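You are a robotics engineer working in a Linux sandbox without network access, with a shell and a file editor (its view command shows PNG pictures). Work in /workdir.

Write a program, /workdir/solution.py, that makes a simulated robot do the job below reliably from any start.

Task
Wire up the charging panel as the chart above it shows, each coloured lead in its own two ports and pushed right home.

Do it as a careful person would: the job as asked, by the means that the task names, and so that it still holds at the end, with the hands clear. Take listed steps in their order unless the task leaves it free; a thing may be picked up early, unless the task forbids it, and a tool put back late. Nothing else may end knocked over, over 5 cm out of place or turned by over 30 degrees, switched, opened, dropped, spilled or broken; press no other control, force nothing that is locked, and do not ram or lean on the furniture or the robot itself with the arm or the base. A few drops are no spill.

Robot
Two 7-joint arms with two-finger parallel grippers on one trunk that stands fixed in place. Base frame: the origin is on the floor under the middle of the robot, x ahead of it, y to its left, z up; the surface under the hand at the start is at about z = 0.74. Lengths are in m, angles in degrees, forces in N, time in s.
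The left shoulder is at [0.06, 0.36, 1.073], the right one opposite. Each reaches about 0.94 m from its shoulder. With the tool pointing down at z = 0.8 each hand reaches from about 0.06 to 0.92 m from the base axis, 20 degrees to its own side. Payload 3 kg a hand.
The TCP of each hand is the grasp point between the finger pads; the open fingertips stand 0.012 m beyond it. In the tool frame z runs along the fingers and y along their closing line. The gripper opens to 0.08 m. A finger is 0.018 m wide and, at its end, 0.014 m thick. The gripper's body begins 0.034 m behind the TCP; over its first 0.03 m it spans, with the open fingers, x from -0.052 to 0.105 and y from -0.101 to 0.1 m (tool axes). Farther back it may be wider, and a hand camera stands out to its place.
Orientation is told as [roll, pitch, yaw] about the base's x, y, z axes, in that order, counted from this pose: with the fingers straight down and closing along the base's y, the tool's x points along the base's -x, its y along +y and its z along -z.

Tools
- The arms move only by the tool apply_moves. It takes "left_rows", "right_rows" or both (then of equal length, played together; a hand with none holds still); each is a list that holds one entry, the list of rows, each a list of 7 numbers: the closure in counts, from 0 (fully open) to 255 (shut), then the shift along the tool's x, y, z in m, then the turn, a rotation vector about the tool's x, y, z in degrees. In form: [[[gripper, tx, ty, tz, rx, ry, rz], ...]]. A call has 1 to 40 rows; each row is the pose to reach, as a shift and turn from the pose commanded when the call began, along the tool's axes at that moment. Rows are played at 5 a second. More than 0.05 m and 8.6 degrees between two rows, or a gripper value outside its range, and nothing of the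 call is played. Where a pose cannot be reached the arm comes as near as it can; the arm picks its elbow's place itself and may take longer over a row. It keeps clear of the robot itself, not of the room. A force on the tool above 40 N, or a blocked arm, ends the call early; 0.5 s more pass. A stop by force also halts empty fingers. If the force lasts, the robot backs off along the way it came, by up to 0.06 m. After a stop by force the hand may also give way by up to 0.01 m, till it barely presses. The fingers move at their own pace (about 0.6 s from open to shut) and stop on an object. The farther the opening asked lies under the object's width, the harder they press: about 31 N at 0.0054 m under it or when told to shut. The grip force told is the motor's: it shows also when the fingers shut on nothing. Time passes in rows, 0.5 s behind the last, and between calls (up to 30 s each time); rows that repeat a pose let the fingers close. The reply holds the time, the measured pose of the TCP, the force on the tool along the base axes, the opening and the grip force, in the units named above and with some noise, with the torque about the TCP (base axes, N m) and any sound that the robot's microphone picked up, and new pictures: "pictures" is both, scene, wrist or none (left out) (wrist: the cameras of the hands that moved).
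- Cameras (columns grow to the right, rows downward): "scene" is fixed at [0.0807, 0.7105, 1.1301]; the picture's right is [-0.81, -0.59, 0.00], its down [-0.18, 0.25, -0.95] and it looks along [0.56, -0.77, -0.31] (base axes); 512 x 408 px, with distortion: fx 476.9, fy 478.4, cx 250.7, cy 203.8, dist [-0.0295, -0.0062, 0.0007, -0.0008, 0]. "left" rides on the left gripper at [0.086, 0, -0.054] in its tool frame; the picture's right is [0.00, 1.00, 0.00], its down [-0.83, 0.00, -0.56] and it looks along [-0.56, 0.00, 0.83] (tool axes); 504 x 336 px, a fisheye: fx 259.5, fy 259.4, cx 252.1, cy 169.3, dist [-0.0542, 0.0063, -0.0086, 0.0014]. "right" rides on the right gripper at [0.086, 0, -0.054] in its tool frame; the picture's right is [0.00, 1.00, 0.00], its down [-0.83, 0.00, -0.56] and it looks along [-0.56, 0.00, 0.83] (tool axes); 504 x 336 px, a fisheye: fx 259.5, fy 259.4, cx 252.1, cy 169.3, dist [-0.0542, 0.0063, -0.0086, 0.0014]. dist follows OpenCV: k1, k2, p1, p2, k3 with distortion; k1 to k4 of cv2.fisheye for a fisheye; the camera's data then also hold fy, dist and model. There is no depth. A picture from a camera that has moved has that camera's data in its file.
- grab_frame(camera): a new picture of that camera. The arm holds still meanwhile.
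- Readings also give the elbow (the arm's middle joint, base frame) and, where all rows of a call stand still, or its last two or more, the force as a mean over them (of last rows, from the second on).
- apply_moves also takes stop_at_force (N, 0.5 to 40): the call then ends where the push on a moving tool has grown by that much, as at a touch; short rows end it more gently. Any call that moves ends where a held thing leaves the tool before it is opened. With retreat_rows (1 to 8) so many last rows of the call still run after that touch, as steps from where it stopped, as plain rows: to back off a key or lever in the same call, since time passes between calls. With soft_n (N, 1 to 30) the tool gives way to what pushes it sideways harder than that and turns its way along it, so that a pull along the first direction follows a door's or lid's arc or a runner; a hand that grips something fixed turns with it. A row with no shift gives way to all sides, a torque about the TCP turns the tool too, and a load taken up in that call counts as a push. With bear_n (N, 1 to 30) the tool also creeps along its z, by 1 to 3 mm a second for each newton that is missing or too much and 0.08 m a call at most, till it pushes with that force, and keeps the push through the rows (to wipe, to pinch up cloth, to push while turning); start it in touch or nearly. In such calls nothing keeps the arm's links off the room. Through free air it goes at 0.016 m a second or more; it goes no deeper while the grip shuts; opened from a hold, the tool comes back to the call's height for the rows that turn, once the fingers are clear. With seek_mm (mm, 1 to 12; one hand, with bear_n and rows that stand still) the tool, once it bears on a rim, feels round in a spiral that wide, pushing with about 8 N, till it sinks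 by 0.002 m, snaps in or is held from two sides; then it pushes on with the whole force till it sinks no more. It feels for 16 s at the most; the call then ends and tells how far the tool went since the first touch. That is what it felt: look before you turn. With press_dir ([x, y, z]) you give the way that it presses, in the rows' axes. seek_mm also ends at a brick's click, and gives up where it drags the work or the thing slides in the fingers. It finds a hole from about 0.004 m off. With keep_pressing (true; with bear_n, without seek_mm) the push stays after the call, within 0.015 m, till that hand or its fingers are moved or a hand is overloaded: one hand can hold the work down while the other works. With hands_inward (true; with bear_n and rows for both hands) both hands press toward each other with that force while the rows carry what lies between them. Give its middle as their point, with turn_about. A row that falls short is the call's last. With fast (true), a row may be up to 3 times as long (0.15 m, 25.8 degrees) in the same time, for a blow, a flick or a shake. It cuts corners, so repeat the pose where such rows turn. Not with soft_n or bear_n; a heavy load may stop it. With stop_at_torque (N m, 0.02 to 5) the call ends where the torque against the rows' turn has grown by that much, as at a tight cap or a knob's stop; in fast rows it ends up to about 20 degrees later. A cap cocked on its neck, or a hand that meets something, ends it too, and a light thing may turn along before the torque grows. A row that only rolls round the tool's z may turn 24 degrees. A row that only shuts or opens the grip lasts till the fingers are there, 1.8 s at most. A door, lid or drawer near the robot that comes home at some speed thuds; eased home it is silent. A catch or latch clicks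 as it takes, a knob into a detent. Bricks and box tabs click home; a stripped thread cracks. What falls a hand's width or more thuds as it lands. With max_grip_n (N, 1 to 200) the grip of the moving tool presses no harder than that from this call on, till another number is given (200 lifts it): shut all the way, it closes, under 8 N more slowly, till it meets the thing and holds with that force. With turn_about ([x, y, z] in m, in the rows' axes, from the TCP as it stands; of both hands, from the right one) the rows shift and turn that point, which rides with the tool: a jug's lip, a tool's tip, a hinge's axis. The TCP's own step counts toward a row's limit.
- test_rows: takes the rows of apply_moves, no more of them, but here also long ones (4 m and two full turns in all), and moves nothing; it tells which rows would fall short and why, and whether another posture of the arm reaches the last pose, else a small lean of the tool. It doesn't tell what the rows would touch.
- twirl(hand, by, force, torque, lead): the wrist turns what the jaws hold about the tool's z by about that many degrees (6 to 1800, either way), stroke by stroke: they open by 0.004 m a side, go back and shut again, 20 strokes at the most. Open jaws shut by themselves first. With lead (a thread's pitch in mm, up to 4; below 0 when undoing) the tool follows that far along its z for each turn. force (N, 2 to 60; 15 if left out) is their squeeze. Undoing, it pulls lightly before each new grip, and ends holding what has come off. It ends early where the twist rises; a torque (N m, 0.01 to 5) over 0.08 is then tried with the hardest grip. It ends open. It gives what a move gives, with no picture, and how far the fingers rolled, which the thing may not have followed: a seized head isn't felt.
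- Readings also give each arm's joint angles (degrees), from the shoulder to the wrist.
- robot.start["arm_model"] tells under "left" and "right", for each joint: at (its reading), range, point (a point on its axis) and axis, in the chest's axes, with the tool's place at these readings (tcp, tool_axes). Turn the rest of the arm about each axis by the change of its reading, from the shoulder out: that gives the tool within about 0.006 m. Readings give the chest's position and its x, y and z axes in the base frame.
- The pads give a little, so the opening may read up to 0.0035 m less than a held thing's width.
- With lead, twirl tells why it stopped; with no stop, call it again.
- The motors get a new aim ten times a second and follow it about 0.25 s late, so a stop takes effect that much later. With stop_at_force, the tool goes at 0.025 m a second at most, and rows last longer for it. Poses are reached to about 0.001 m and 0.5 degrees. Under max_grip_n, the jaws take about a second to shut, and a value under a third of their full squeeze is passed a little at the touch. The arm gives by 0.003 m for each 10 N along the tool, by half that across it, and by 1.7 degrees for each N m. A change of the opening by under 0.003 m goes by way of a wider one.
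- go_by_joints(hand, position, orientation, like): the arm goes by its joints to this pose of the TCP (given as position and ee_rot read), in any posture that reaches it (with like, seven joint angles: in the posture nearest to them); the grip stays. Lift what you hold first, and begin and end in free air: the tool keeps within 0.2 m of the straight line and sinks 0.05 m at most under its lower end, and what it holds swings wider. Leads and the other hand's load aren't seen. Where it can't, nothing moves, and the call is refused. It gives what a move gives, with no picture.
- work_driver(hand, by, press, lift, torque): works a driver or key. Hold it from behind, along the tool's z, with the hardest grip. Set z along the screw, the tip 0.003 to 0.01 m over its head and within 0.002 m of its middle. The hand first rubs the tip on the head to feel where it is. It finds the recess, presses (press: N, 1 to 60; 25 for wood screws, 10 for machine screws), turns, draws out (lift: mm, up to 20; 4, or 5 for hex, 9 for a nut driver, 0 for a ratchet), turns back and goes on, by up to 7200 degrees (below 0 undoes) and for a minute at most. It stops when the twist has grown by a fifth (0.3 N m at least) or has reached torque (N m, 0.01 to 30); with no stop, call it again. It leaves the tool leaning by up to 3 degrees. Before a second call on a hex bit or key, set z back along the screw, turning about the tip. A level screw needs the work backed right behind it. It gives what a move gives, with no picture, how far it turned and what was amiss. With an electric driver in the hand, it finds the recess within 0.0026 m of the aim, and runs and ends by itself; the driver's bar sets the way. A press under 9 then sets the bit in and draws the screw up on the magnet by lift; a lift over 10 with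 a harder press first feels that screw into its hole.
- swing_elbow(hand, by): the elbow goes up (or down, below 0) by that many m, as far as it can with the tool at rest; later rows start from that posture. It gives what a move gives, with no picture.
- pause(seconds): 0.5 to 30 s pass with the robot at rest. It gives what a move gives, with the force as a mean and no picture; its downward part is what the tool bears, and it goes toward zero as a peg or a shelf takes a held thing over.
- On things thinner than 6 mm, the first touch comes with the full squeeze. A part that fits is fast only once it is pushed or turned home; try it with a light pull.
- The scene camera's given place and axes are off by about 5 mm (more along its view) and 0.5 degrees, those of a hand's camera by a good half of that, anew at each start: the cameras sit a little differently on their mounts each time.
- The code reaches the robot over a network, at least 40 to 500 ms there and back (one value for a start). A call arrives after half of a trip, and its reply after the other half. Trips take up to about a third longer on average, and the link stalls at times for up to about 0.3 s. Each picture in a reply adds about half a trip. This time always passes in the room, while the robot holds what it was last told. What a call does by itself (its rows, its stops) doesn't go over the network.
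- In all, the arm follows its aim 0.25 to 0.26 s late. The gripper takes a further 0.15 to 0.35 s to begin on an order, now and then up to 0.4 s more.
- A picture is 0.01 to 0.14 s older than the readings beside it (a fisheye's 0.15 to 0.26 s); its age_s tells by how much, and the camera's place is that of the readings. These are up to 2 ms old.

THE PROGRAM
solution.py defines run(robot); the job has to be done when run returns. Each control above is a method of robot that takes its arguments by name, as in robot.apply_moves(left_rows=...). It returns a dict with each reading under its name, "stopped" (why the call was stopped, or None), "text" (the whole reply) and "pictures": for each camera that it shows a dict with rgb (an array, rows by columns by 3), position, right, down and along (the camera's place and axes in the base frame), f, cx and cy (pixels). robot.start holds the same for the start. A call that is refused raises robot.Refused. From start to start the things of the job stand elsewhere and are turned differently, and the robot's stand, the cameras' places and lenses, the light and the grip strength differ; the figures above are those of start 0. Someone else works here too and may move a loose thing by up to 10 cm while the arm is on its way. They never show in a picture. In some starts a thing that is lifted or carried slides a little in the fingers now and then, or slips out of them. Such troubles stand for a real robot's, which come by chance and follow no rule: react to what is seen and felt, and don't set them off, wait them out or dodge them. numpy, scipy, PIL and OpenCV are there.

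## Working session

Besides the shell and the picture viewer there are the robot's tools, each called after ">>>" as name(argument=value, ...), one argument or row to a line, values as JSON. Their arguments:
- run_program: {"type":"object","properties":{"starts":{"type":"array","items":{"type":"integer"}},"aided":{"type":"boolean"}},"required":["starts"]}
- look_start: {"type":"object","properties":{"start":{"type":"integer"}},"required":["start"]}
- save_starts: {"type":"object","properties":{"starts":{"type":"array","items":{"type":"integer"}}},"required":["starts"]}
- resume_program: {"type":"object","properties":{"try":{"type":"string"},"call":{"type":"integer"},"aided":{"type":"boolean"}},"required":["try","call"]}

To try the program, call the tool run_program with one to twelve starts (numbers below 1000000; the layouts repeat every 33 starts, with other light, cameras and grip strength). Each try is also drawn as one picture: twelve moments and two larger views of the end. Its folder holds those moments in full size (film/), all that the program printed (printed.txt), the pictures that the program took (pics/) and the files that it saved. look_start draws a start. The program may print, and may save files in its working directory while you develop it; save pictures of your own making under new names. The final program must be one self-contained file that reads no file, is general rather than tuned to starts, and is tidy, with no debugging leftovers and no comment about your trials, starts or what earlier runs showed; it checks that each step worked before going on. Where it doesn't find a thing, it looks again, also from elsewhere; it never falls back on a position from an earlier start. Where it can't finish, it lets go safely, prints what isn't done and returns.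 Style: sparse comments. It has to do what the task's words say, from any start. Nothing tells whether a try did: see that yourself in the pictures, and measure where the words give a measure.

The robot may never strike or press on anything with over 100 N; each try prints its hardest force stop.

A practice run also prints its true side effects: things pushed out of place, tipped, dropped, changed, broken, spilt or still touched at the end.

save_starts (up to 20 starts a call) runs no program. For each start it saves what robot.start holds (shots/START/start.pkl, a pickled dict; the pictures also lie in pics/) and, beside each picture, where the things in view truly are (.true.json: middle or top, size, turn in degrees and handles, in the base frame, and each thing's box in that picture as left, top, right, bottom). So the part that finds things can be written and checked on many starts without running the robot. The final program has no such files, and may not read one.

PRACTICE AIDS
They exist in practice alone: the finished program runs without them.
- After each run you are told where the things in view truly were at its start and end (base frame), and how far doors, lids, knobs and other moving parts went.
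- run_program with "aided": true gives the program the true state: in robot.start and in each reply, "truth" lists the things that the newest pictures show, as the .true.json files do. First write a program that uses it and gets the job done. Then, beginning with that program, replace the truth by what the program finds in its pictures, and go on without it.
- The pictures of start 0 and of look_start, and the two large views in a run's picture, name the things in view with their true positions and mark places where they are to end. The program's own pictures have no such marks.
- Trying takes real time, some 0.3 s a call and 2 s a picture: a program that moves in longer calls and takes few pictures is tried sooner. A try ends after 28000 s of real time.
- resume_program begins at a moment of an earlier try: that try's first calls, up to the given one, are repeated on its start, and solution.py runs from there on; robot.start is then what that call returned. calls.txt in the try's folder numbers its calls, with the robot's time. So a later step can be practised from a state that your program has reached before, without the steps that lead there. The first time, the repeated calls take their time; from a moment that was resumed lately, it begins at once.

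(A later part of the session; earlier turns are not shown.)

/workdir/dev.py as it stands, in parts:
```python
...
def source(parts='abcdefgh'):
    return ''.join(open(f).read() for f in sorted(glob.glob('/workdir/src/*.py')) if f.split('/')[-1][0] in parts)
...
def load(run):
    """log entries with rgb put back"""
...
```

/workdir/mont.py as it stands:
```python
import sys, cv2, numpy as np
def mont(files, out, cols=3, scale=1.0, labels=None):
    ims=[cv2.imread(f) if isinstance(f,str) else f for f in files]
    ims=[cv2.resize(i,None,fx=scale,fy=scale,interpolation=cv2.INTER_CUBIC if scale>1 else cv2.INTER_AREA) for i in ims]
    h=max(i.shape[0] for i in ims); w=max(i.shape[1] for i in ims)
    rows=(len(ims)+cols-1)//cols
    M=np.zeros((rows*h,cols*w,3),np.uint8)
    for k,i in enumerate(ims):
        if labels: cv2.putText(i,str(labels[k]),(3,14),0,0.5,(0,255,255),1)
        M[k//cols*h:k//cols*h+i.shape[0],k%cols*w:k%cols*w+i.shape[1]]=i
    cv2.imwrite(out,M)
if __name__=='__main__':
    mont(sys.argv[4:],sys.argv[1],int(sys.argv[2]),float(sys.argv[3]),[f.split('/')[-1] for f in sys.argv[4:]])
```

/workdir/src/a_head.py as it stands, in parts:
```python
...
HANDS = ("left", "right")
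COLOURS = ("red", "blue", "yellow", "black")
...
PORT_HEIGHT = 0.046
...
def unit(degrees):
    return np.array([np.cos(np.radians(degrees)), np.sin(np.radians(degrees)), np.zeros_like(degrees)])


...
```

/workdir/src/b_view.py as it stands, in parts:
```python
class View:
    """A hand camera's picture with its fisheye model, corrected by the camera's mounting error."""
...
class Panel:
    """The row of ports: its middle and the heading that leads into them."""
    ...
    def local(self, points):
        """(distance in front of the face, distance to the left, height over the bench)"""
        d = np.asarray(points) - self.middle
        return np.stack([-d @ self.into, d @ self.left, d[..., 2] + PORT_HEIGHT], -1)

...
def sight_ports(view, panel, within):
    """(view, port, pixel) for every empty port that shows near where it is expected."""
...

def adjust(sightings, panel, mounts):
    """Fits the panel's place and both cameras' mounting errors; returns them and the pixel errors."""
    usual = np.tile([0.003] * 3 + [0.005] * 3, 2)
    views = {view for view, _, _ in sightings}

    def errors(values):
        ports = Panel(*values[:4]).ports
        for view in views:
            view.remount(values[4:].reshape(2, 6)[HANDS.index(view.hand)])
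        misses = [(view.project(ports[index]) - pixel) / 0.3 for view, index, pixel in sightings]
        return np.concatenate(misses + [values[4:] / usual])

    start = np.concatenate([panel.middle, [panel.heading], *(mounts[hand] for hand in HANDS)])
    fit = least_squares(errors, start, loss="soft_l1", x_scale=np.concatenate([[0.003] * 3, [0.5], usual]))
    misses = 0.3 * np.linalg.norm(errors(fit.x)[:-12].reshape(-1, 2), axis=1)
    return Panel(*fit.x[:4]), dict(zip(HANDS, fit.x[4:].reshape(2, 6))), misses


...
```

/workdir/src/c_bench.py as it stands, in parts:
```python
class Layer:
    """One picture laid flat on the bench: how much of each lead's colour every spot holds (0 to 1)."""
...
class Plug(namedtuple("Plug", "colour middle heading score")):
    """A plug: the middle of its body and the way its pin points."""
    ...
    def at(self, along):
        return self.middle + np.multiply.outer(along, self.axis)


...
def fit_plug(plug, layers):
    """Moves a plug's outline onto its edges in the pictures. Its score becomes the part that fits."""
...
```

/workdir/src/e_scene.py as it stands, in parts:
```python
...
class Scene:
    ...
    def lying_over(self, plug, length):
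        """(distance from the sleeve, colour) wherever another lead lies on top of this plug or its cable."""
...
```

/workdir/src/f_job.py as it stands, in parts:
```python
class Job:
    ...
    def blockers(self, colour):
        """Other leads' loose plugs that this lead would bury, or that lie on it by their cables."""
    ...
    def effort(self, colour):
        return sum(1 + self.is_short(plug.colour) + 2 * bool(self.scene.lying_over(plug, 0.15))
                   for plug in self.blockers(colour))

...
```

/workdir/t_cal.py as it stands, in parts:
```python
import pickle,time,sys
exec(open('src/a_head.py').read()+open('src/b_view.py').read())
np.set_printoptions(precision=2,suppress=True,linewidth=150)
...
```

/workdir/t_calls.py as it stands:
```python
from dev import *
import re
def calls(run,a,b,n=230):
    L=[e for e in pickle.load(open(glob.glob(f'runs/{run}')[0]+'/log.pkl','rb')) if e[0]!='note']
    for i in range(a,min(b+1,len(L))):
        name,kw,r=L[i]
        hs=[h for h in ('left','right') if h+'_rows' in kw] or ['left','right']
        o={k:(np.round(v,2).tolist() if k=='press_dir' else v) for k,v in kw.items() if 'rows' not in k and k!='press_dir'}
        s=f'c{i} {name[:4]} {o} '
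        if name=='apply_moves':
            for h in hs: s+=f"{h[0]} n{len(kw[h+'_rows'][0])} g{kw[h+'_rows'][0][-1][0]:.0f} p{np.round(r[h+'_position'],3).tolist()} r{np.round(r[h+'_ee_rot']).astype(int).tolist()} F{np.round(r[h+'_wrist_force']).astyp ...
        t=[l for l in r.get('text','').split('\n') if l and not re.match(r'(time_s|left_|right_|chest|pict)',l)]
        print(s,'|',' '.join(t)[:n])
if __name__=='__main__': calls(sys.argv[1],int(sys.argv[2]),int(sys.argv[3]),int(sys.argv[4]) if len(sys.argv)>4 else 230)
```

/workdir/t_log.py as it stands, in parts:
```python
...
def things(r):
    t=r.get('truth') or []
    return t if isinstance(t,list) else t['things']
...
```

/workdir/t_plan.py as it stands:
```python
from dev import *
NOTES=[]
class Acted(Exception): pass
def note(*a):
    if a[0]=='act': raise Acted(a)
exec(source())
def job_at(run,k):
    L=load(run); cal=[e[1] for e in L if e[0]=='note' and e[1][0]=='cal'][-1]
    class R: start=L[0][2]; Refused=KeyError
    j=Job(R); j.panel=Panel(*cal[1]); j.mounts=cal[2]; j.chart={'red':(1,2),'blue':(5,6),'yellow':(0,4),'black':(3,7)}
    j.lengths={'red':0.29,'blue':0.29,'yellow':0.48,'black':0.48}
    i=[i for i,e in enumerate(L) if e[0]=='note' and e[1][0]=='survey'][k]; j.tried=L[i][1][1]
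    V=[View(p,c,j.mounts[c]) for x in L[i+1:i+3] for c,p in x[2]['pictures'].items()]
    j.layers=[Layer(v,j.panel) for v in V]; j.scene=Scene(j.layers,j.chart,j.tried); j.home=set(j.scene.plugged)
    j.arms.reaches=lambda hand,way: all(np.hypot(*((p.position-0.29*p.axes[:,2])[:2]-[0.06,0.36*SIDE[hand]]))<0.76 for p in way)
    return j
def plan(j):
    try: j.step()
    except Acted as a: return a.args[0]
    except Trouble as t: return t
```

>>> resume_program(
  try="010_start7",
  call=29,
)

```text
start 7: the program ran to its end; ended at 80 s after 12 calls; force stops 0; side effects: none; picture: runs/011_start7/film.png
truly, at the start (base frame, m): red patch lead middle [0.574, -0.039, 0.743]; red banana plug middle [0.656, 0.035, 0.747], turned 111.0 degrees; red banana plug middle [0.684, -0.04, 0.747], turned 111.0 degrees; yellow patch lead middle [0.456, 0.147, 0.743]; yellow banana plug middle [0.579, 0.259, 0.747], turned 104.0 degrees; yellow banana plug middle [0.617, 0.107, 0.748], turned 104.0 degrees; blue patch lead middle [0.599, 0.116, 0.743]; blue banana plug middle [0.701, 0.157, 0.747], turned 90.0 degrees; blue banana plug middle [0.702, 0.077, 0.747], turned 90.0 degrees; black patch lead middle [0.495, -0.097, 0.744]; black banana plug middle [0.658, -0.118, 0.748], turned 54.0 degrees; black banana plug middle [0.569, -0.247, 0.747], turned 54.0 degrees; wet cell middle [0.55, -0.403, 0.792], turned -94.0 degrees
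truly, at the end (base frame, m): red patch lead middle [0.574, -0.039, 0.743]; red banana plug middle [0.656, 0.035, 0.748], turned 111.0 degrees; red banana plug middle [0.684, -0.04, 0.748], turned 111.0 degrees; yellow patch lead middle [0.456, 0.147, 0.743]; yellow banana plug middle [0.579, 0.259, 0.747], turned 104.0 degrees; yellow banana plug middle [0.617, 0.107, 0.748], turned 104.0 degrees; blue patch lead middle [0.599, 0.116, 0.743]; blue banana plug middle [0.701, 0.157, 0.747], turned 90.0 degrees; blue banana plug middle [0.702, 0.077, 0.747], turned 90.0 degrees; black patch lead middle [0.43, -0.07, 0.743]; black banana plug middle [0.549, 0.032, 0.748], turned 84.0 degrees; black banana plug middle [0.566, -0.244, 0.748], turned 43.0 degrees; wet cell middle [0.55, -0.487, 0.792], turned -87.0 degrees; wire guard middle [0.61, 0.54, 0.783], turned 90.0 degrees; swivel hook middle [0.505, 0.545, 0.767], turned -90.0 degrees; wet cell middle [0.55, -0.403, 0.792], turned -94.0 degrees
start [0.558 0.254 0.803] [ -0. -28.  14.] [-132.  -30.  153.  146.   16.  -16.   24.] [0.24 0.22 1.31] 72.5
0 0.15 every row is in reach
0 0.02 every row is in reach
0.015 0.15 left hand would fall short: row 6 (row 6: joint 6, 7 at its end (1 is at the shoulder); short by 0.013 m and 1.0 degrees; another posture of the arm reaches the last pose)
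0.015 0.02 left hand would fall short: row 20 (row 20: joint 6, 7 at its end (1 is at the shoulder); short by 0.015 m and 0.0 degrees; another posture of the arm reaches the last pose)
0.03 0.15 left hand would fall short: row 6 (row 6: joint 6, 7 at its end (1 is at the shoulder); short by 0.029 m and 0.0 degrees; another posture of the arm reaches the last pose)
0.03 0.02 left hand would fall short: row 20, 21 (row 20: joint 6, 7 at its end (1 is at the shoulder); short by 0.015 m and 0.0 degrees; another posture of the arm reaches the last pose)
swing 0.1 [0.557 0.254 0.803] [ -0. -28.  14.] [-132.  -30.  153.  146.   16.  -16.   24.] [0.24 0.22 1.31] 75.1
left hand would fall short: row 20, 21 (row 20: joint 6, 7 at its end (1 is at the shoulder); short by 0.014 m and 0.0 degrees; another posture of the arm reaches the last pose)
swing -0.1 [0.557 0.254 0.803] [ -0. -28.  14.] [-109.  -54.  113.  134.  -72.  -32.  118.] [0.22 0.12 1.23] 77.9
left hand would fall short: row 20, 21 (row 20: joint 6, 7 at its end (1 is at the shoulder); short by 0.014 m and 0.0 degrees; another posture of the arm reaches the last pose)
swing -0.1 [0.557 0.254 0.803] [ -0. -28.  14.] [-109.  -54.  113.  134.  -72.  -32.  118.] [0.22 0.13 1.23] 79.2
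left hand would fall short: row 20, 21 (row 20: joint 6, 7 at its end (1 is at the shoulder); short by 0.014 m and 0.0 degrees; another posture of the arm reaches the last pose)
```

>>> resume_program(
  try="010_start7",
  call=40,
)

```text
start 7: the program ran to its end; ended at 119 s after 4 calls; force stops 0; side effects: none; picture: runs/012_start7/film.png
truly, at the start (base frame, m): red patch lead middle [0.574, -0.039, 0.743]; red banana plug middle [0.656, 0.035, 0.747], turned 111.0 degrees; red banana plug middle [0.684, -0.04, 0.747], turned 111.0 degrees; yellow patch lead middle [0.456, 0.147, 0.743]; yellow banana plug middle [0.579, 0.259, 0.747], turned 104.0 degrees; yellow banana plug middle [0.617, 0.107, 0.748], turned 104.0 degrees; blue patch lead middle [0.599, 0.116, 0.743]; blue banana plug middle [0.701, 0.157, 0.747], turned 90.0 degrees; blue banana plug middle [0.702, 0.077, 0.747], turned 90.0 degrees; black patch lead middle [0.495, -0.097, 0.744]; black banana plug middle [0.658, -0.118, 0.748], turned 54.0 degrees; black banana plug middle [0.569, -0.247, 0.747], turned 54.0 degrees; wet cell middle [0.55, -0.403, 0.792], turned -94.0 degrees
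truly, at the end (base frame, m): red patch lead middle [0.574, -0.039, 0.743]; red banana plug middle [0.656, 0.035, 0.748], turned 111.0 degrees; red banana plug middle [0.684, -0.04, 0.748], turned 111.0 degrees; yellow patch lead middle [0.552, 0.259, 0.752]; yellow banana plug middle [0.74, 0.362, 0.786], turned 90.0 degrees; yellow banana plug middle [0.617, 0.087, 0.748], turned 70.0 degrees; blue patch lead middle [0.599, 0.116, 0.743]; blue banana plug middle [0.701, 0.157, 0.748], turned 90.0 degrees; blue banana plug middle [0.702, 0.077, 0.748], turned 90.0 degrees; black patch lead middle [0.43, -0.07, 0.743]; black banana plug middle [0.549, 0.032, 0.748], turned 84.0 degrees; black banana plug middle [0.566, -0.244, 0.748], turned 43.0 degrees; bulb middle [0.51, 0.65, 0.773], turned 90.0 degrees; lamp globe middle [0.675, 0.625, 0.774], turned 90.0 degrees; wire guard middle [0.61, 0.54, 0.783], turned 90.0 degrees; swivel hook middle [0.505, 0.545, 0.767], turned -90.0 degrees
start [0.721 0.363 0.797] [ -1. -28.   0.] [-157.  -57.  138.   91. -101.  -32.  119.] [0.35 0.29 1.19] 111.2
swing 0.15 [0.721 0.363 0.797] [ -1. -28.   0.] [-157.  -57.  138.   91. -101.  -32.  119.] [0.35 0.29 1.19] 112.2
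 0.8]
right_wrist_torque: [0.02, 0.02, 0.03]
right_width: 0.0798
right_gripper_force: 0.0
right_joint angles: [4.0, -24.1, -22.4, 143.6, -10.5, 59.1, -11.6]
right_elbow: [0.0016, -0.3975, 1.3935]
chest position: [-0.0001, 0.0001, 1.073]
chest axes: [[1.0, 0.0, 0.0], [0.0, 1.0, 0.0], [0.0, 0.0, 1.0]]
a hand fell short of its goal
up [0.72  0.364 0.816] [ -0. -29.  -0.] [-155.  -55.  136.   92. -102.  -33.  119.] [0.35 0.29 1.21] 113.2
a hand fell short of its goal
back [0.711 0.366 0.822] [  0. -28.  -1.] [-154.  -53.  135.   94. -102.  -33.  118.] [0.35 0.29 1.22] 114.1
gbj [0.58 0.62 1.  ] [0. 0. 0.] [-27.  10.   0. 117.  -0.  53. -26.] [0.18 0.42 1.37] 118.9
_wrist_torque: [0.02, -0.01, 0.01]
right_width: 0.0798
right_gripper_force: 0.2
right_joint angles: [4.0, -24.1, -22.4, 143.6, -10.5, 59.1, -11.6]
right_elbow: [0.0024, -0.3972, 1.3945]
chest position: [0.0, 0.0002, 1.073]
chest axes: [[1.0, -0.0001, 0.0], [0.0001, 1.0, -0.0001], [0.0, 0.0001, 1.0]]
```

View /workdir/runs/010_start9/film.png

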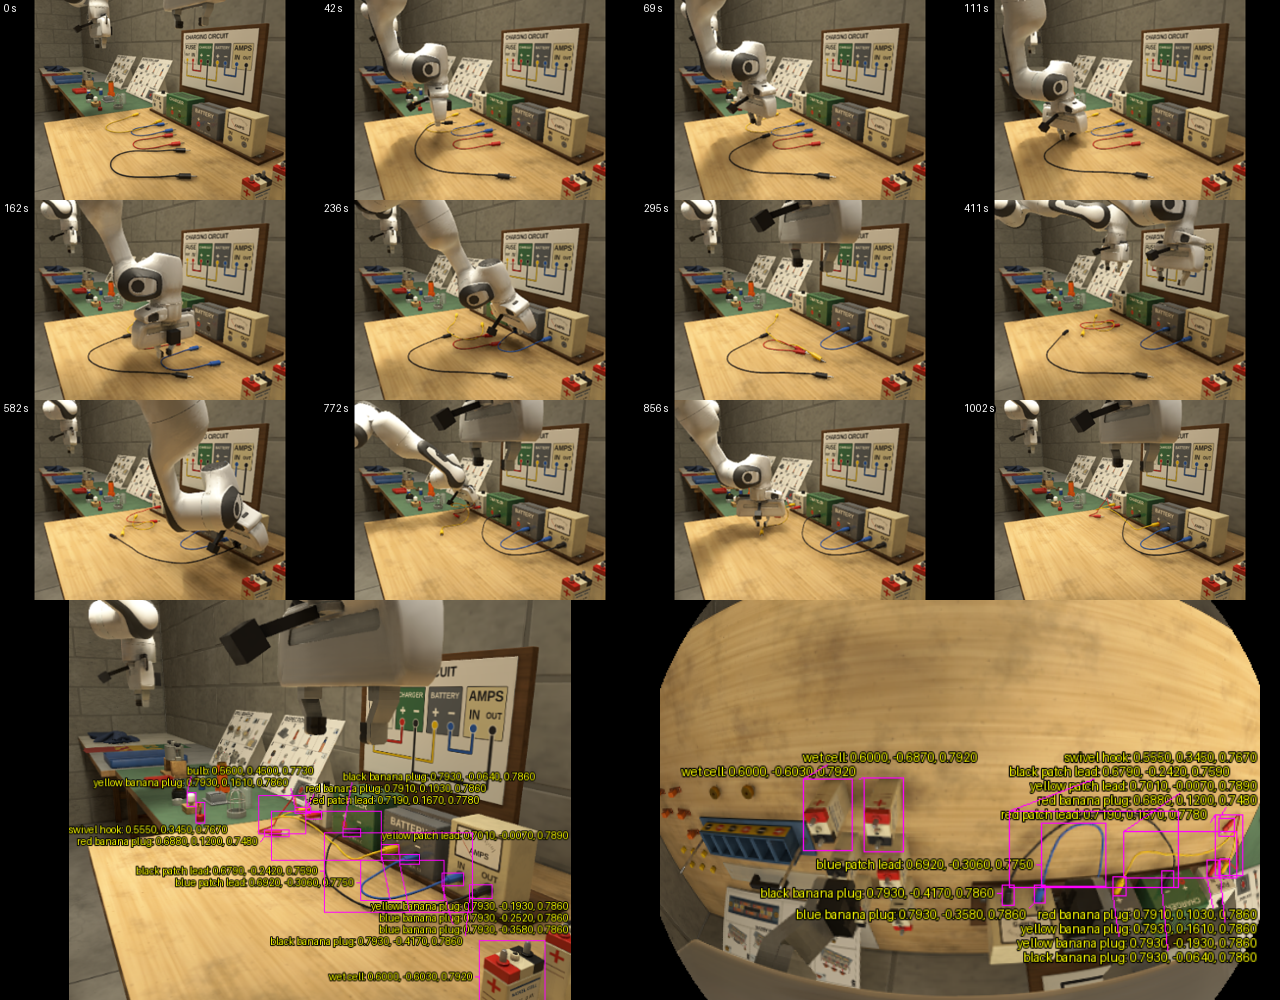

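```bash
cd /workdir && python3 t_show.py 4 2.4 010_start9:0:20 && python3 t_calls.py 010_start9 228 236 200 | cut -c1-260
```

```text
c228 appl {} l n3 g169 p[0.781, 0.103, 0.824] r[0, -28, 0] F[0, 0, 0] w26.8  | left joints allow a turn about the tool's z of: [270.0, -130.0]
c229 appl {} l n3 g169 p[0.781, 0.103, 0.824] r[0, -28, 0] F[0, 0, 0] w26.8  | left joints allow a turn about the tool's z of: [270.0, -130.0]
c230 appl {} l n3 g169 p[0.781, 0.104, 0.855] r[0, -28, 0] F[0, 0, -1] w26.8  | left joints allow a turn about the tool's z of: [270.0, -130.0]
c231 appl {} l n3 g169 p[0.781, 0.104, 0.936] r[0, -28, 0] F[0, 1, 0] w26.8  | left joints allow a turn about the tool's z of: [270.0, -120.0]
c232 appl {'pictures': 'wrist'} l n12 g0 p[0.729, 0.061, 0.989] r[0, 8, 0] F[-1, 1, 0] w79.7 r n12 g0 p[0.73, -0.318, 0.988] r[0, 8, 0] F[-1, 0, 0] w79.8  | left joints allow a turn about the tool's z of: [250.0, -90.0] right joints allow a turn about the tool
c233 appl {'pictures': 'wrist'} l n7 g0 p[0.61, 0.063, 0.989] r[0, 36, 0] F[0, 0, 0] w79.7 r n7 g0 p[0.612, -0.318, 0.989] r[0, 36, 0] F[1, -1, 0] w79.8  | left joints allow a turn about the tool's z of: [270.0, -90.0] right joints allow a turn about the tool'
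c234 appl {} l n11 g0 p[0.448, 0.499, 1.06] r[0, 0, 0] F[1, -1, -1] w79.7 r n11 g0 p[0.45, -0.501, 1.06] r[0, 0, 0] F[0, 0, -1] w79.8  | left joints allow a turn about the tool's z of: [190.0, -190.0] right joints allow a turn about the tool's z of: [130.0, -2
c235 test {}  | every row is in reach
c236 appl {} r n7 g169 p[0.546, -0.398, 0.939] r[0, -28, -47] F[-1, 0, 1] w27.2  | right joints allow a turn about the tool's z of: [20.0, -300.0]
```

View /workdir/v/m.png

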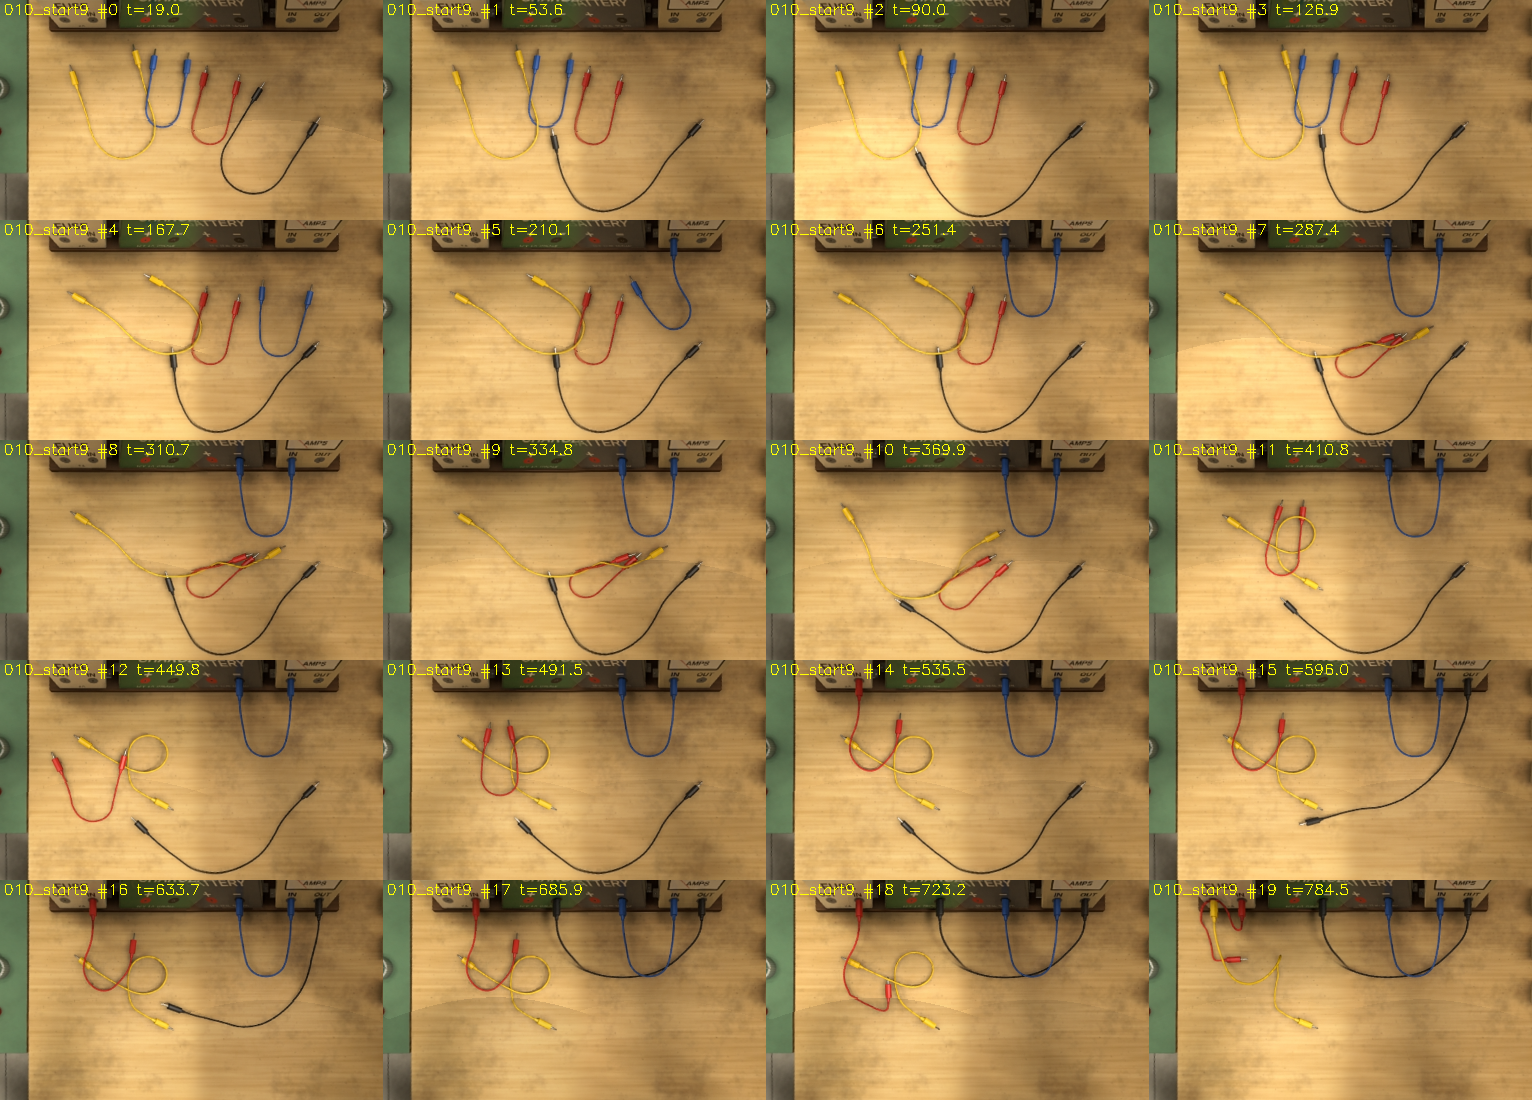

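```bash
cd /workdir && cat > /tmp/t3.py <<'EOF'
import sys; sys.path.insert(0,'/workdir')
from t_plan import *
def runs_of(o):
    d={}
    for x,c in o: d.setdefault(c,[]).append(int(1e3*x))
    return {c:(min(v),max(v),len(v)) for c,v in d.items()}
for k in (0,1,2,3,6,9,10):
    j=job_at('010_start9',k); s=j.scene; print('#',k,{c:(j.effort(c),[(b.colour,np.round(j.panel.local(b.middle)[:2],2).tolist()) for b in j.blockers(c)]) for c in ('red','blue') if s.loose[c]})
    for c in COLOURS:
        for p in s.loose[c]:
            o=s.lying_over(p,j.lengths[c]/2)
            if o: print('   ',c,np.round(j.panel.local(p.middle)[:2],2),runs_of(o))
EOF
python3 /tmp/t3.py; python3 t_show.py 2 0.6 010_start9:1:4:2 && python3 -c "
import cv2; im=cv2.imread('v/m.png'); w=im.shape[1]//2; import numpy as np
cv2.imwrite('v/m.png',np.hstack([im[150:700,450:1000],im[150:700,w+450:w+1000]]))"
```

```text
# 0 {'red': (np.int64(3), [('yellow', [0.07, 0.13])]), 'blue': (np.int64(1), [('black', [0.15, -0.16])])}
    blue [0.08 0.09] {'black': (134, 142, 3)}
    yellow [0.07 0.13] {'blue': (76, 80, 3), 'black': (72, 74, 2)}
# 1 {'red': (np.int64(3), [('yellow', [0.07, 0.13])]), 'blue': (np.int64(1), [('black', [0.27, 0.05])])}
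    blue [0.08 0.09] {'black': (132, 134, 2)}
    yellow [0.07 0.13] {'blue': (80, 82, 2), 'black': (74, 76, 2)}
# 2 {'red': (np.int64(3), [('yellow', [0.07, 0.13])]), 'blue': (np.int64(1), [('black', [0.31, 0.09])])}
    blue [0.08 0.09] {'black': (134, 134, 1)}
    yellow [0.07 0.13] {'blue': (76, 80, 3), 'black': (72, 74, 2)}
# 3 {'red': (np.int64(3), [('yellow', [0.07, 0.13])]), 'blue': (0, [])}
    yellow [0.07 0.13] {'blue': (76, 80, 3), 'black': (72, 74, 2)}
# 6 {'red': (np.int64(3), [('yellow', [0.08, 0.09])])}
    red [ 0.12 -0.03] {'yellow': (92, 94, 2)}
    yellow [0.08 0.09] {'red': (116, 122, 4)}
    black [0.27 0.05] {'yellow': (-41, -41, 1)}
# 9 {'red': (np.int64(3), [('yellow', [0.2, -0.2])])}
    red [ 0.21 -0.11] {'yellow': (14, 108, 8)}
    red [ 0.22 -0.13] {'yellow': (-7, 1, 6)}
    yellow [ 0.2 -0.2] {'red': (146, 160, 8)}
# 10 {'red': (np.int64(3), [('yellow', [0.16, -0.08])])}
    red [ 0.22 -0.06] {'yellow': (106, 110, 3)}
    yellow [ 0.16 -0.08] {'red': (126, 140, 8)}
```

View /workdir/v/m.png

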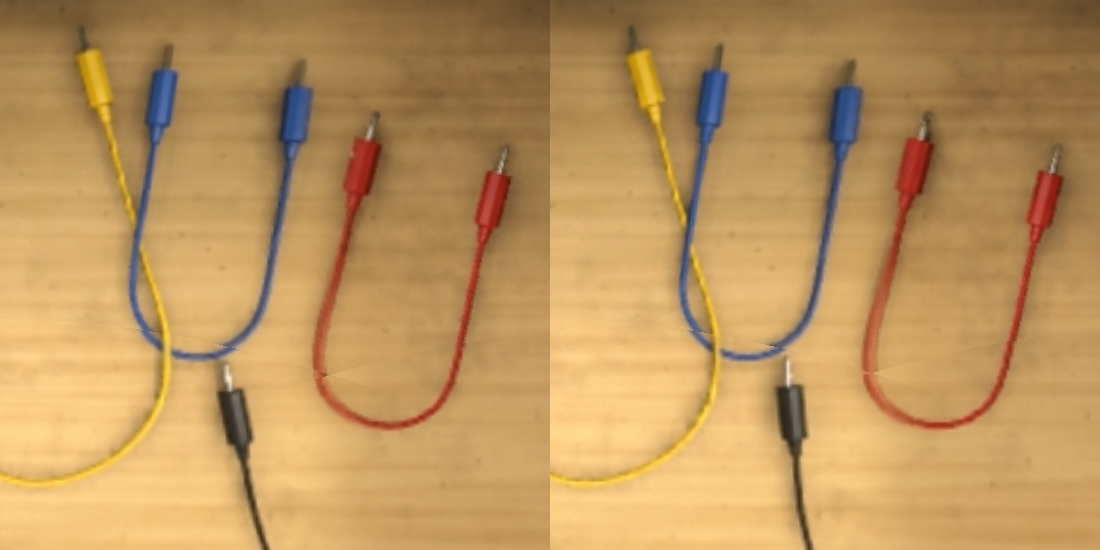

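```bash
cd /workdir && sed -i "s/(time_s|left_|right_|chest|pict)/(time_s|left_|right_|chest|pict|left joints|right joints)/" t_calls.py && python3 t_calls.py 010_start9 224 228 200 | cut -c1-300; python3 t_calls.py 010_start2 170 172 200 | cut -c1-300;  python3 t_calls.py 010_start2 233 240 200 | cut -c1-330; python3 t_calls.py 010_start9 299 303 200 | cut -c1-330;
```

```text
c224 appl {} l n2 g255 p[0.741, 0.103, 0.794] r[0, -28, 1] F[0, 0, -1] w13.6  | 
c225 appl {'bear_n': 16, 'seek_mm': 5} l n5 g255 p[0.769, 0.103, 0.794] r[0, -28, 0] F[-1, 0, 0] w13.6  | the left tool went since the first touch: [0.0064, 0.0002, -0.0004] stopped in row 5 (left hand): it sank and bears again, or is held from two sides; the commanded pose is now the measured one
c226 appl {'bear_n': 26} l n5 g255 p[0.774, 0.103, 0.794] r[0, -28, 0] F[-24, 4, 4] w13.6  | heard: snap
c227 appl {} l n3 g169 p[0.774, 0.103, 0.793] r[0, -28, 0] F[0, 0, 0] w26.8  | 
c228 appl {} l n3 g169 p[0.781, 0.103, 0.824] r[0, -28, 0] F[0, 0, 0] w26.8  | 
c170 appl {} l n13 g198 p[0.498, -0.067, 0.939] r[0, 0, -84] F[1, 0, 0] w17.4  | 
c171 appl {'pictures': 'wrist'} l n15 g0 p[0.678, 0.21, 0.984] r[0, 8, 0] F[-1, 0, 0] w79.7 r n15 g0 p[0.68, -0.166, 0.984] r[0, 8, 0] F[-1, 1, 0] w79.8  | 
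c172 appl {'pictures': 'wrist'} l n6 g0 p[0.558, 0.211, 0.985] r[0, 36, 0] F[0, 1, 0] w79.7 r n6 g0 p[0.562, -0.168, 0.988] r[0, 36, 0] F[0, 0, 0] w79.8  | 
c233 appl {} l n4 g255 p[0.496, 0.006, 0.752] r[0, 0, 35] F[0, 0, 0] w2.7  | stops so far: 1, the hardest at 40 N
c234 appl {} l n7 g255 p[0.456, 0.019, 0.808] r[0, 0, 44] F[0, 0, -1] w2.7  | stops so far: 1, the hardest at 40 N
c235 appl {} l n3 g255 p[0.451, 0.011, 0.766] r[0, 0, 44] F[0, 2, 0] w2.7  | stops so far: 1, the hardest at 40 N
c236 appl {'stop_at_force': 6} l n4 g255 p[0.45, 0.013, 0.753] r[0, 0, 44] F[0, 0, 0] w2.7  | stops so far: 1, the hardest at 40 N
c237 appl {} l n3 g198 p[0.45, 0.013, 0.753] r[0, 0, 44] F[0, 0, 0] w17.6  | stops so far: 1, the hardest at 40 N
c238 appl {} l n3 g198 p[0.45, 0.013, 0.782] r[0, 0, 44] F[0, 0, 0] w17.5  | stops so far: 1, the hardest at 40 N
c239 appl {} l n5 g198 p[0.45, 0.012, 0.937] r[0, 0, 44] F[0, 0, 0] w17.5  | stops so far: 1, the hardest at 40 N
c240 appl {'pictures': 'wrist'} l n14 g0 p[0.68, 0.212, 0.986] r[0, 8, 0] F[1, 0, 0] w79.9 r n14 g0 p[0.679, -0.169, 0.986] r[0, 8, 0] F[0, 0, 0] w79.8  | stops so far: 1, the hardest at 40 N
c299 appl {} l n22 g255 p[0.603, 0.095, 0.892] r[-1, 0, 72] F[13, 0, -8] w2.6  | stops so far: 1, the hardest at 45 N stopped in row 12 (left hand): the force on the tool passed its limit at 45 N (the readings are from after the stop); the commanded pose is now the measured one
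c300 appl {'stop_at_force': 4} l n27 g255 p[0.602, 0.095, 0.759] r[0, 0, 73] F[0, 0, 1] w1.9  | stops so far: 1, the hardest at 45 N
c301 appl {} l n3 g169 p[0.602, 0.095, 0.759] r[0, 0, 73] F[0, 0, 0] w26.9  | stops so far: 1, the hardest at 45 N
c302 appl {} l n3 g169 p[0.603, 0.095, 0.789] r[0, 0, 73] F[0, 0, 0] w26.9  | stops so far: 1, the hardest at 45 N
c303 appl {} l n5 g169 p[0.602, 0.095, 0.937] r[0, 0, 73] F[-1, 0, -1] w26.9  | stops so far: 1, the hardest at 45 N
```

```bash
cd /workdir && python3 t_calls.py 010_start2 229 232 260 | cut -c1-420; python3 t_calls.py 010_start9 335 340 200 | cut -c1-360; python3 t_log.py 010_start0 010_start4 010_start6 010_start8 010_start11 010_start12 | sed 's/ <row 5 ([a-z]* hand): it sank[^>]*>//g' | grep -v 'plug.*fit[^!]*snap[^!]*$' | cut -c1-200
```

```text
c229 appl {'pictures': 'wrist'} l n6 g198 p[0.496, 0.004, 0.817] r[0, 0, 34] F[0, 0, 0] w18.1  | 
c230 appl {} l n3 g198 p[0.497, 0.008, 0.772] r[0, 0, 34] F[0, -1, 0] w18.1  | 
c231 appl {'stop_at_force': 8} l n4 g198 p[0.495, 0.005, 0.755] r[0, 0, 34] F[-1, 0, 0] w18.1  | 
c232 appl {'stop_at_force': 3} l n10 g198 p[0.496, 0.006, 0.752] r[0, 0, 35] F[0, 0, 0] w18.1  | stops so far: 1, the hardest at 40 N stopped in row 6 (left hand): the force on the tool passed its limit at 40 N (the readings are from after the stop); the commanded pose is now the measured one
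c335 appl {} l n3 g169 p[0.775, 0.161, 0.82] r[0, -28, 0] F[-1, 1, -3] w27.4  | stops so far: 1, the hardest at 45 N
c336 appl {} l n3 g169 p[0.773, 0.16, 0.848] r[0, -28, -1] F[-3, 0, -6] w27.7  | stops so far: 1, the hardest at 45 N
c337 appl {} l n3 g169 p[0.765, 0.156, 0.891] r[2, -25, -2] F[-1, 1, 4] w32.2  | stops so far: 2, the hardest at 50 N stopped in row 3 (left hand): the force on the tool passed its limit at 50 N (the readings are from after the stop); the commanded pose is now the measured one
c338 appl {'pictures': 'wrist'} l n12 g0 p[0.728, 0.062, 0.983] r[-1, 8, 0] F[0, 0, 0] w79.3 r n12 g0 p[0.732, -0.319, 0.988] r[0, 8, 0] F[0, 0, 1] w79.8  | stops so far: 2, the hardest at 50 N
c339 appl {'pictures': 'wrist'} l n6 g0 p[0.61, 0.062, 0.989] r[0, 36, 1] F[0, 1, 0] w79.3 r n6 g0 p[0.609, -0.318, 0.988] r[0, 36, 0] F[1, -1, 0] w79.8  | stops so far: 2, the hardest at 50 N
c340 appl {} l n11 g0 p[0.451, 0.5, 1.059] r[0, 0, 0] F[1, -1, 0] w79.3 r n11 g0 p[0.45, -0.501, 1.058] r[0, 0, 0] F[1, 0, 0] w79.8  | stops so far: 2, the hardest at 50 N
010_start0 523s All four leads are in their ports and pushed home. 
 #0 c10 t25 cable black r [ 0.19 -0.19]->[ 0.31 -0.06] h0.07
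 #1 c26 t57 cable blue r [0.26 0.05]->[ 0.25 -0.21] h0.22
 #4 c79 t173 cable yellow l [0.19 0.18]->[0.19 0.06] h0.07
 #5 c95 t205 cable red l [ 0.23 -0.02]->[0.25 0.18] h0.21 !! the red cable is not between the fingers
 #6 c108 t232 cable red l [ 0.23 -0.02]->[0.25 0.18] h0.21
 #11 c196 t429 plug black right 7 fit1.00(0.9 1.2 -1.5 0) [no 1.8] [snap -0.9] !! a hand fell short of its goal
010_start4 620s All four leads are in their ports and pushed home. 
 #0 c10 t28 cable yellow l [0.12 0.14]->[0.25 0.  ] h0.07
 #1 c26 t66 cable red l [ 0.22 -0.08]->[0.25 0.19] h0.21
 #4 c79 t195 cable black r [ 0.19 -0.17]->[ 0.19 -0.06] h0.07
 #5 c95 t233 cable blue r [0.21 0.08]->[ 0.25 -0.18] h0.21
 #6 c111 t275 plug blue right 6 fit0.98(2.4 1.2 -4.1 1) [no -3.2] [snap -5.2] !! a hand fell short of its goal
 #8 c150 t379 cable black r [ 0.19 -0.06]->[ 0.31 -0.05] h0.07
 #11 c203 t502 cable black r [ 0.17 -0.3 ]->[ 0.13 -0.28] h0.07
010_start6 576s All four leads are in their ports and pushed home. 
 #0 c10 t30 cable yellow l [0.15 0.2 ]->[0.15 0.28] h0.07
 #1 c26 t68 cable red l [0.33 0.06]->[0.25 0.2 ] h0.21
 #5 c96 t242 cable blue r [0.24 0.11]->[ 0.25 -0.18] h0.22
 #9 c166 t417 cable yellow l [0.29 0.35]->[0.36 0.25] h0.02
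 #10 c183 t452 cable yellow l [0.18 0.32]->[0.27 0.31] h0.07
010_start8 562s All four leads are in their ports and pushed home. 
 #0 c10 t35 cable yellow l [0.15 0.16]->[0.33 0.03] h0.07
 #1 c26 t72 cable red l [ 0.28 -0.04]->[0.25 0.2 ] h0.21
 #5 c96 t245 cable blue r [0.27 0.07]->[ 0.25 -0.19] h0.22
 #8 c149 t376 cable black r [ 0.1  -0.09]->[ 0.23 -0.12] h0.07
010_start11 549s All four leads are in their ports and pushed home. 
 #0 c10 t26 cable yellow l [0.12 0.18]->[0.35 0.14] h0.07
 #1 c26 t62 cable red l [0.31 0.04]->[0.25 0.21] h0.22
 #5 c96 t216 cable blue r [0.22 0.09]->[ 0.25 -0.18] h0.21 !! a hand fell short of its goal
 #6 c101 t231 cable blue r [0.22 0.09]->[ 0.25 -0.18] h0.21
 #7 c117 t270 plug blue right 6 !! a hand fell short of its goal
 #11 c176 t402 cable yellow l [0.34 0.33]->[0.38 0.25] h0.02
 #12 c192 t434 plug yellow left 0 fit0.98(1.8 0.7 -3.3 0) !! a hand fell short of its goal
010_start12 513s All four leads are in their ports and pushed home. 
 #0 c10 t26 cable yellow l [0.21 0.18]->[0.33 0.08] h0.07
 #1 c26 t58 cable red l [0.27 0.  ]->[0.25 0.19] h0.21
 #4 c79 t171 cable black r [ 0.21 -0.19]->[ 0.21 -0.06] h0.07
 #5 c96 t202 cable black r [ 0.21 -0.06]->[ 0.23 -0.02] h0.07
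 #6 c112 t235 cable blue r [0.24 0.07]->[ 0.25 -0.18] h0.22
```

```bash
cd /workdir && python3 t_calls.py 010_start11 118 119 200 | cut -c1-330;  python3 t_calls.py 010_start11 194 199 200 | cut -c1-330; python3 t_calls.py 010_start0 97 102 200 | cut -c1-330; cat t_fit.py | head -30
```

```text
c118 appl {} r n10 g169 p[0.684, -0.193, 0.934] r[0, -28, 7] F[0, 0, 1] w27.3  | 
c119 appl {'pictures': 'wrist'} l n14 g0 p[0.73, 0.213, 0.988] r[0, 8, 0] F[0, 1, 0] w79.9 r n14 g0 p[0.73, -0.166, 0.989] r[0, 8, 0] F[0, 0, 1] w79.7  | 
c194 appl {'pictures': 'wrist'} l n5 g169 p[0.664, 0.343, 0.86] r[0, -28, 18] F[-1, 0, 0] w27.1  | 
c195 appl {'pictures': 'wrist'} l n4 g169 p[0.663, 0.339, 0.802] r[0, -28, 17] F[0, 1, 0] w27.1  | 
c196 appl {} l n2 g169 p[0.666, 0.342, 0.776] r[0, -28, 17] F[1, -1, 1] w27.1  | 
c197 appl {'stop_at_force': 8} l n4 g169 p[0.668, 0.342, 0.76] r[0, -28, 17] F[0, 0, 0] w27.1  | 
c198 appl {'stop_at_force': 3} l n10 g169 p[0.668, 0.342, 0.755] r[0, -28, 17] F[0, 0, 0] w27.1  | stopped in row 9 (left hand): the force on the tool changed by as much as was asked; the commanded pose now lies on the row's line, as far along as the tool got
c199 appl {} l n4 g255 p[0.668, 0.343, 0.756] r[0, -28, 17] F[0, 1, 0] w13.9  | 
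c97 appl {'pictures': 'wrist'} l n6 g198 p[0.525, 0.054, 0.82] r[0, 0, 63] F[0, 0, 0] w17.8  | 
c98 appl {} l n3 g198 p[0.525, 0.055, 0.772] r[0, 0, 63] F[0, 0, -1] w17.8  | 
c99 appl {'stop_at_force': 8} l n4 g198 p[0.524, 0.056, 0.758] r[0, 0, 63] F[0, 1, 0] w17.8  | 
c100 appl {'stop_at_force': 3} l n10 g198 p[0.524, 0.056, 0.757] r[0, 0, 63] F[0, 1, 2] w17.8  | stopped in row 4 (left hand): the force on the tool changed by as much as was asked; the commanded pose now lies on the row's line, as far along as the tool got
c101 appl {} l n4 g255 p[0.523, 0.057, 0.757] r[0, 0, 63] F[0, 0, 0] w0.2  | 
c102 appl {} l n3 g169 p[0.523, 0.057, 0.757] r[0, 0, 63] F[-1, 0, 0] w26.9  | 
from dev import *
exec(source('abc'))
from t_log import things
def cases(runs):
    for r in runs:
        L=load(r); cal=[e[1] for e in L if e[0]=='note' and e[1][0]=='cal'][-1]; P=Panel(*cal[1]); M=cal[2]
        for i,e in enumerate(L):
            if e[0]=='note' and e[1][0]=='fit':
                X=[x[2] for x in L[i-2:i]]; V=[View(p,c,M[c]) for x in X for c,p in x['pictures'].items()]
                p=Plug(*e[1][1]); T=[x for x in things(X[-1]) if x['name']==p.colour+' banana plug']
                if not T: continue
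                tt=min(T,key=lambda t:np.linalg.norm(t['centre']-p.at(0.009))); hd=p.heading+(tt['yaw']-p.heading)%180-90
                yield P,V,p,Plug(p.colour,np.array([*tt['centre'][:2],0.7477])-0.009*unit(hd),hd,1)
if __name__=='__main__':
    ims=[]
    for k,(P,V,p,t) in enumerate(cases(['009_start10'])):
        if k not in (0,2,4,6): continue
        for v in V:
            c=v.project(t.middle); im=cv2.getRectSubPix(v.rgb.astype(np.uint8),(90,130),tuple(map(float,c)))[...,::-1]; im=cv2.resize(im,None,fx=3,fy=3,interpolation=cv2.INTER_CUBIC)
            pts,w=outline(t,v.position)
            for q in v.project(pts): cv2.circle(im,tuple(np.round((q-c+[45,65])*3).astype(int).tolist()),1,(0,255,0),-1)
            ims.append(im)
    mont(ims,'v/m.png',8,0.85)
```

```bash
cd /workdir && python3 - <<'EOF'
def sub(f,a,b):
    s=open(f).read(); assert s.count(a)==1,(f,a,s.count(a)); open(f,'w').write(s.replace(a,b))
sub('src/b_view.py','''def adjust(sightings, panel, mounts):
    """Fits the panel's place and both cameras' mounting errors; returns them and the pixel errors."""''','''def adjust(sightings, panel, mounts, bench=None):
    """Fits the panel's place and both cameras' mounting errors, to the felt height of the bench too if given."""''')
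sub('src/b_view.py','''        return np.concatenate(misses + [values[4:] / usual])
''','''        felt = 0.0 if bench is None else (values[2] - PORT_HEIGHT - bench) / 0.0002
        return np.concatenate(misses + [values[4:] / usual, np.full(20, felt)])
''')
sub('src/b_view.py','''    misses = 0.3 * np.linalg.norm(errors(fit.x)[:-12].reshape(-1, 2), axis=1)
    return Panel(*fit.x[:4]), dict(zip(HANDS, fit.x[4:].reshape(2, 6))), misses
''','''    return Panel(*fit.x[:4]), dict(zip(HANDS, fit.x[4:].reshape(2, 6)))
''')
EOF
cat > t_fit3.py <<'EOF'
from dev import *
exec(source('abc'))
from t_log import things
for r in sys.argv[1:]:
    L=load(r); k=[i for i,e in enumerate(L) if e[0]=='note' and e[1][0]=='cal'][-1]; P=Panel(*L[k][1][1]); M=L[k][1][2]
    V=[View(p,c,M[c]) for x in L[1:k] for c,p in x[2]['pictures'].items()]
    S=[s for v in V for s in sight_ports(v,P,0.004)]
    for bench in (None,0.74):
        P2,M2=adjust(S,P,M,bench); R=[]
        for i,e in enumerate(L):
            if e[0]=='note' and e[1][0]=='fit':
                X=[x[2] for x in L[i-2:i]]; W=[View(p,c,M2[c]) for x in X for c,p in x['pictures'].items()]
                p=Plug(*e[1][1]); T=[x for x in things(X[-1]) if x['name']==p.colour+' banana plug']
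                if not T: continue
                tt=min(T,key=lambda t:np.linalg.norm(t['centre']-p.at(0.009))); hd=p.heading+(tt['yaw']-p.heading)%180-90
                t=Plug(p.colour,np.array([*tt['centre'][:2],0.7477])-0.009*unit(hd),hd,1)
                q=fit_plug(p,[Layer(v,P2) for v in W]); d=1e3*(q.middle-t.middle); R.append([d@t.axis,d@unit(t.heading+90),d[2],q.heading-t.heading,q.score])
        print(r,bench,np.round(1e3*P2.middle,1),round(P2.heading,2),np.round(np.median(R,0),2),np.round(np.std(R,0),1))
EOF
python3 t_fit3.py 010_start2 010_start4 010_start0 010_start8
```

```text
010_start2 None [749.9  22.5 782.5] 0.1 [ 2.19 -0.04 -4.53 -0.4   0.96] [2.6 0.6 1.  0.6 0.1]
010_start2 0.74 [749.8  22.5 786. ] 0.1 [ 1.75 -0.04 -1.28  0.09  0.97] [2.4 0.6 1.  0.8 0.1]
010_start4 None [799.6 -26.9 783.1] 0.09 [ 1.76  0.95 -3.83  0.44  0.97] [0.6 0.5 0.4 0.8 0. ]
010_start4 0.74 [799.7 -27.  786. ] 0.1 [ 1.37  0.9  -1.08  0.2   0.98] [0.7 0.5 0.4 0.8 0. ]
010_start0 None [749.7  72.5 785.6] -0.0 [ 1.65  0.62 -1.82 -0.15  1.  ] [0.8 0.5 0.6 0.5 0. ]
010_start0 0.74 [749.7  72.5 786. ] -0.01 [ 1.63  0.6  -1.42 -0.09  1.  ] [0.8 0.5 0.6 0.5 0. ]
010_start8 None [800.5  22.1 784.4] -0.02 [ 2.04 -0.01 -1.94 -0.    1.  ] [0.8 0.6 0.3 0.3 0. ]
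010_start8 0.74 [800.5  22.1 786. ] -0.02 [ 1.87 -0.01 -0.51 -0.03  1.  ] [0.8 0.6 0.3 0.5 0. ]
```

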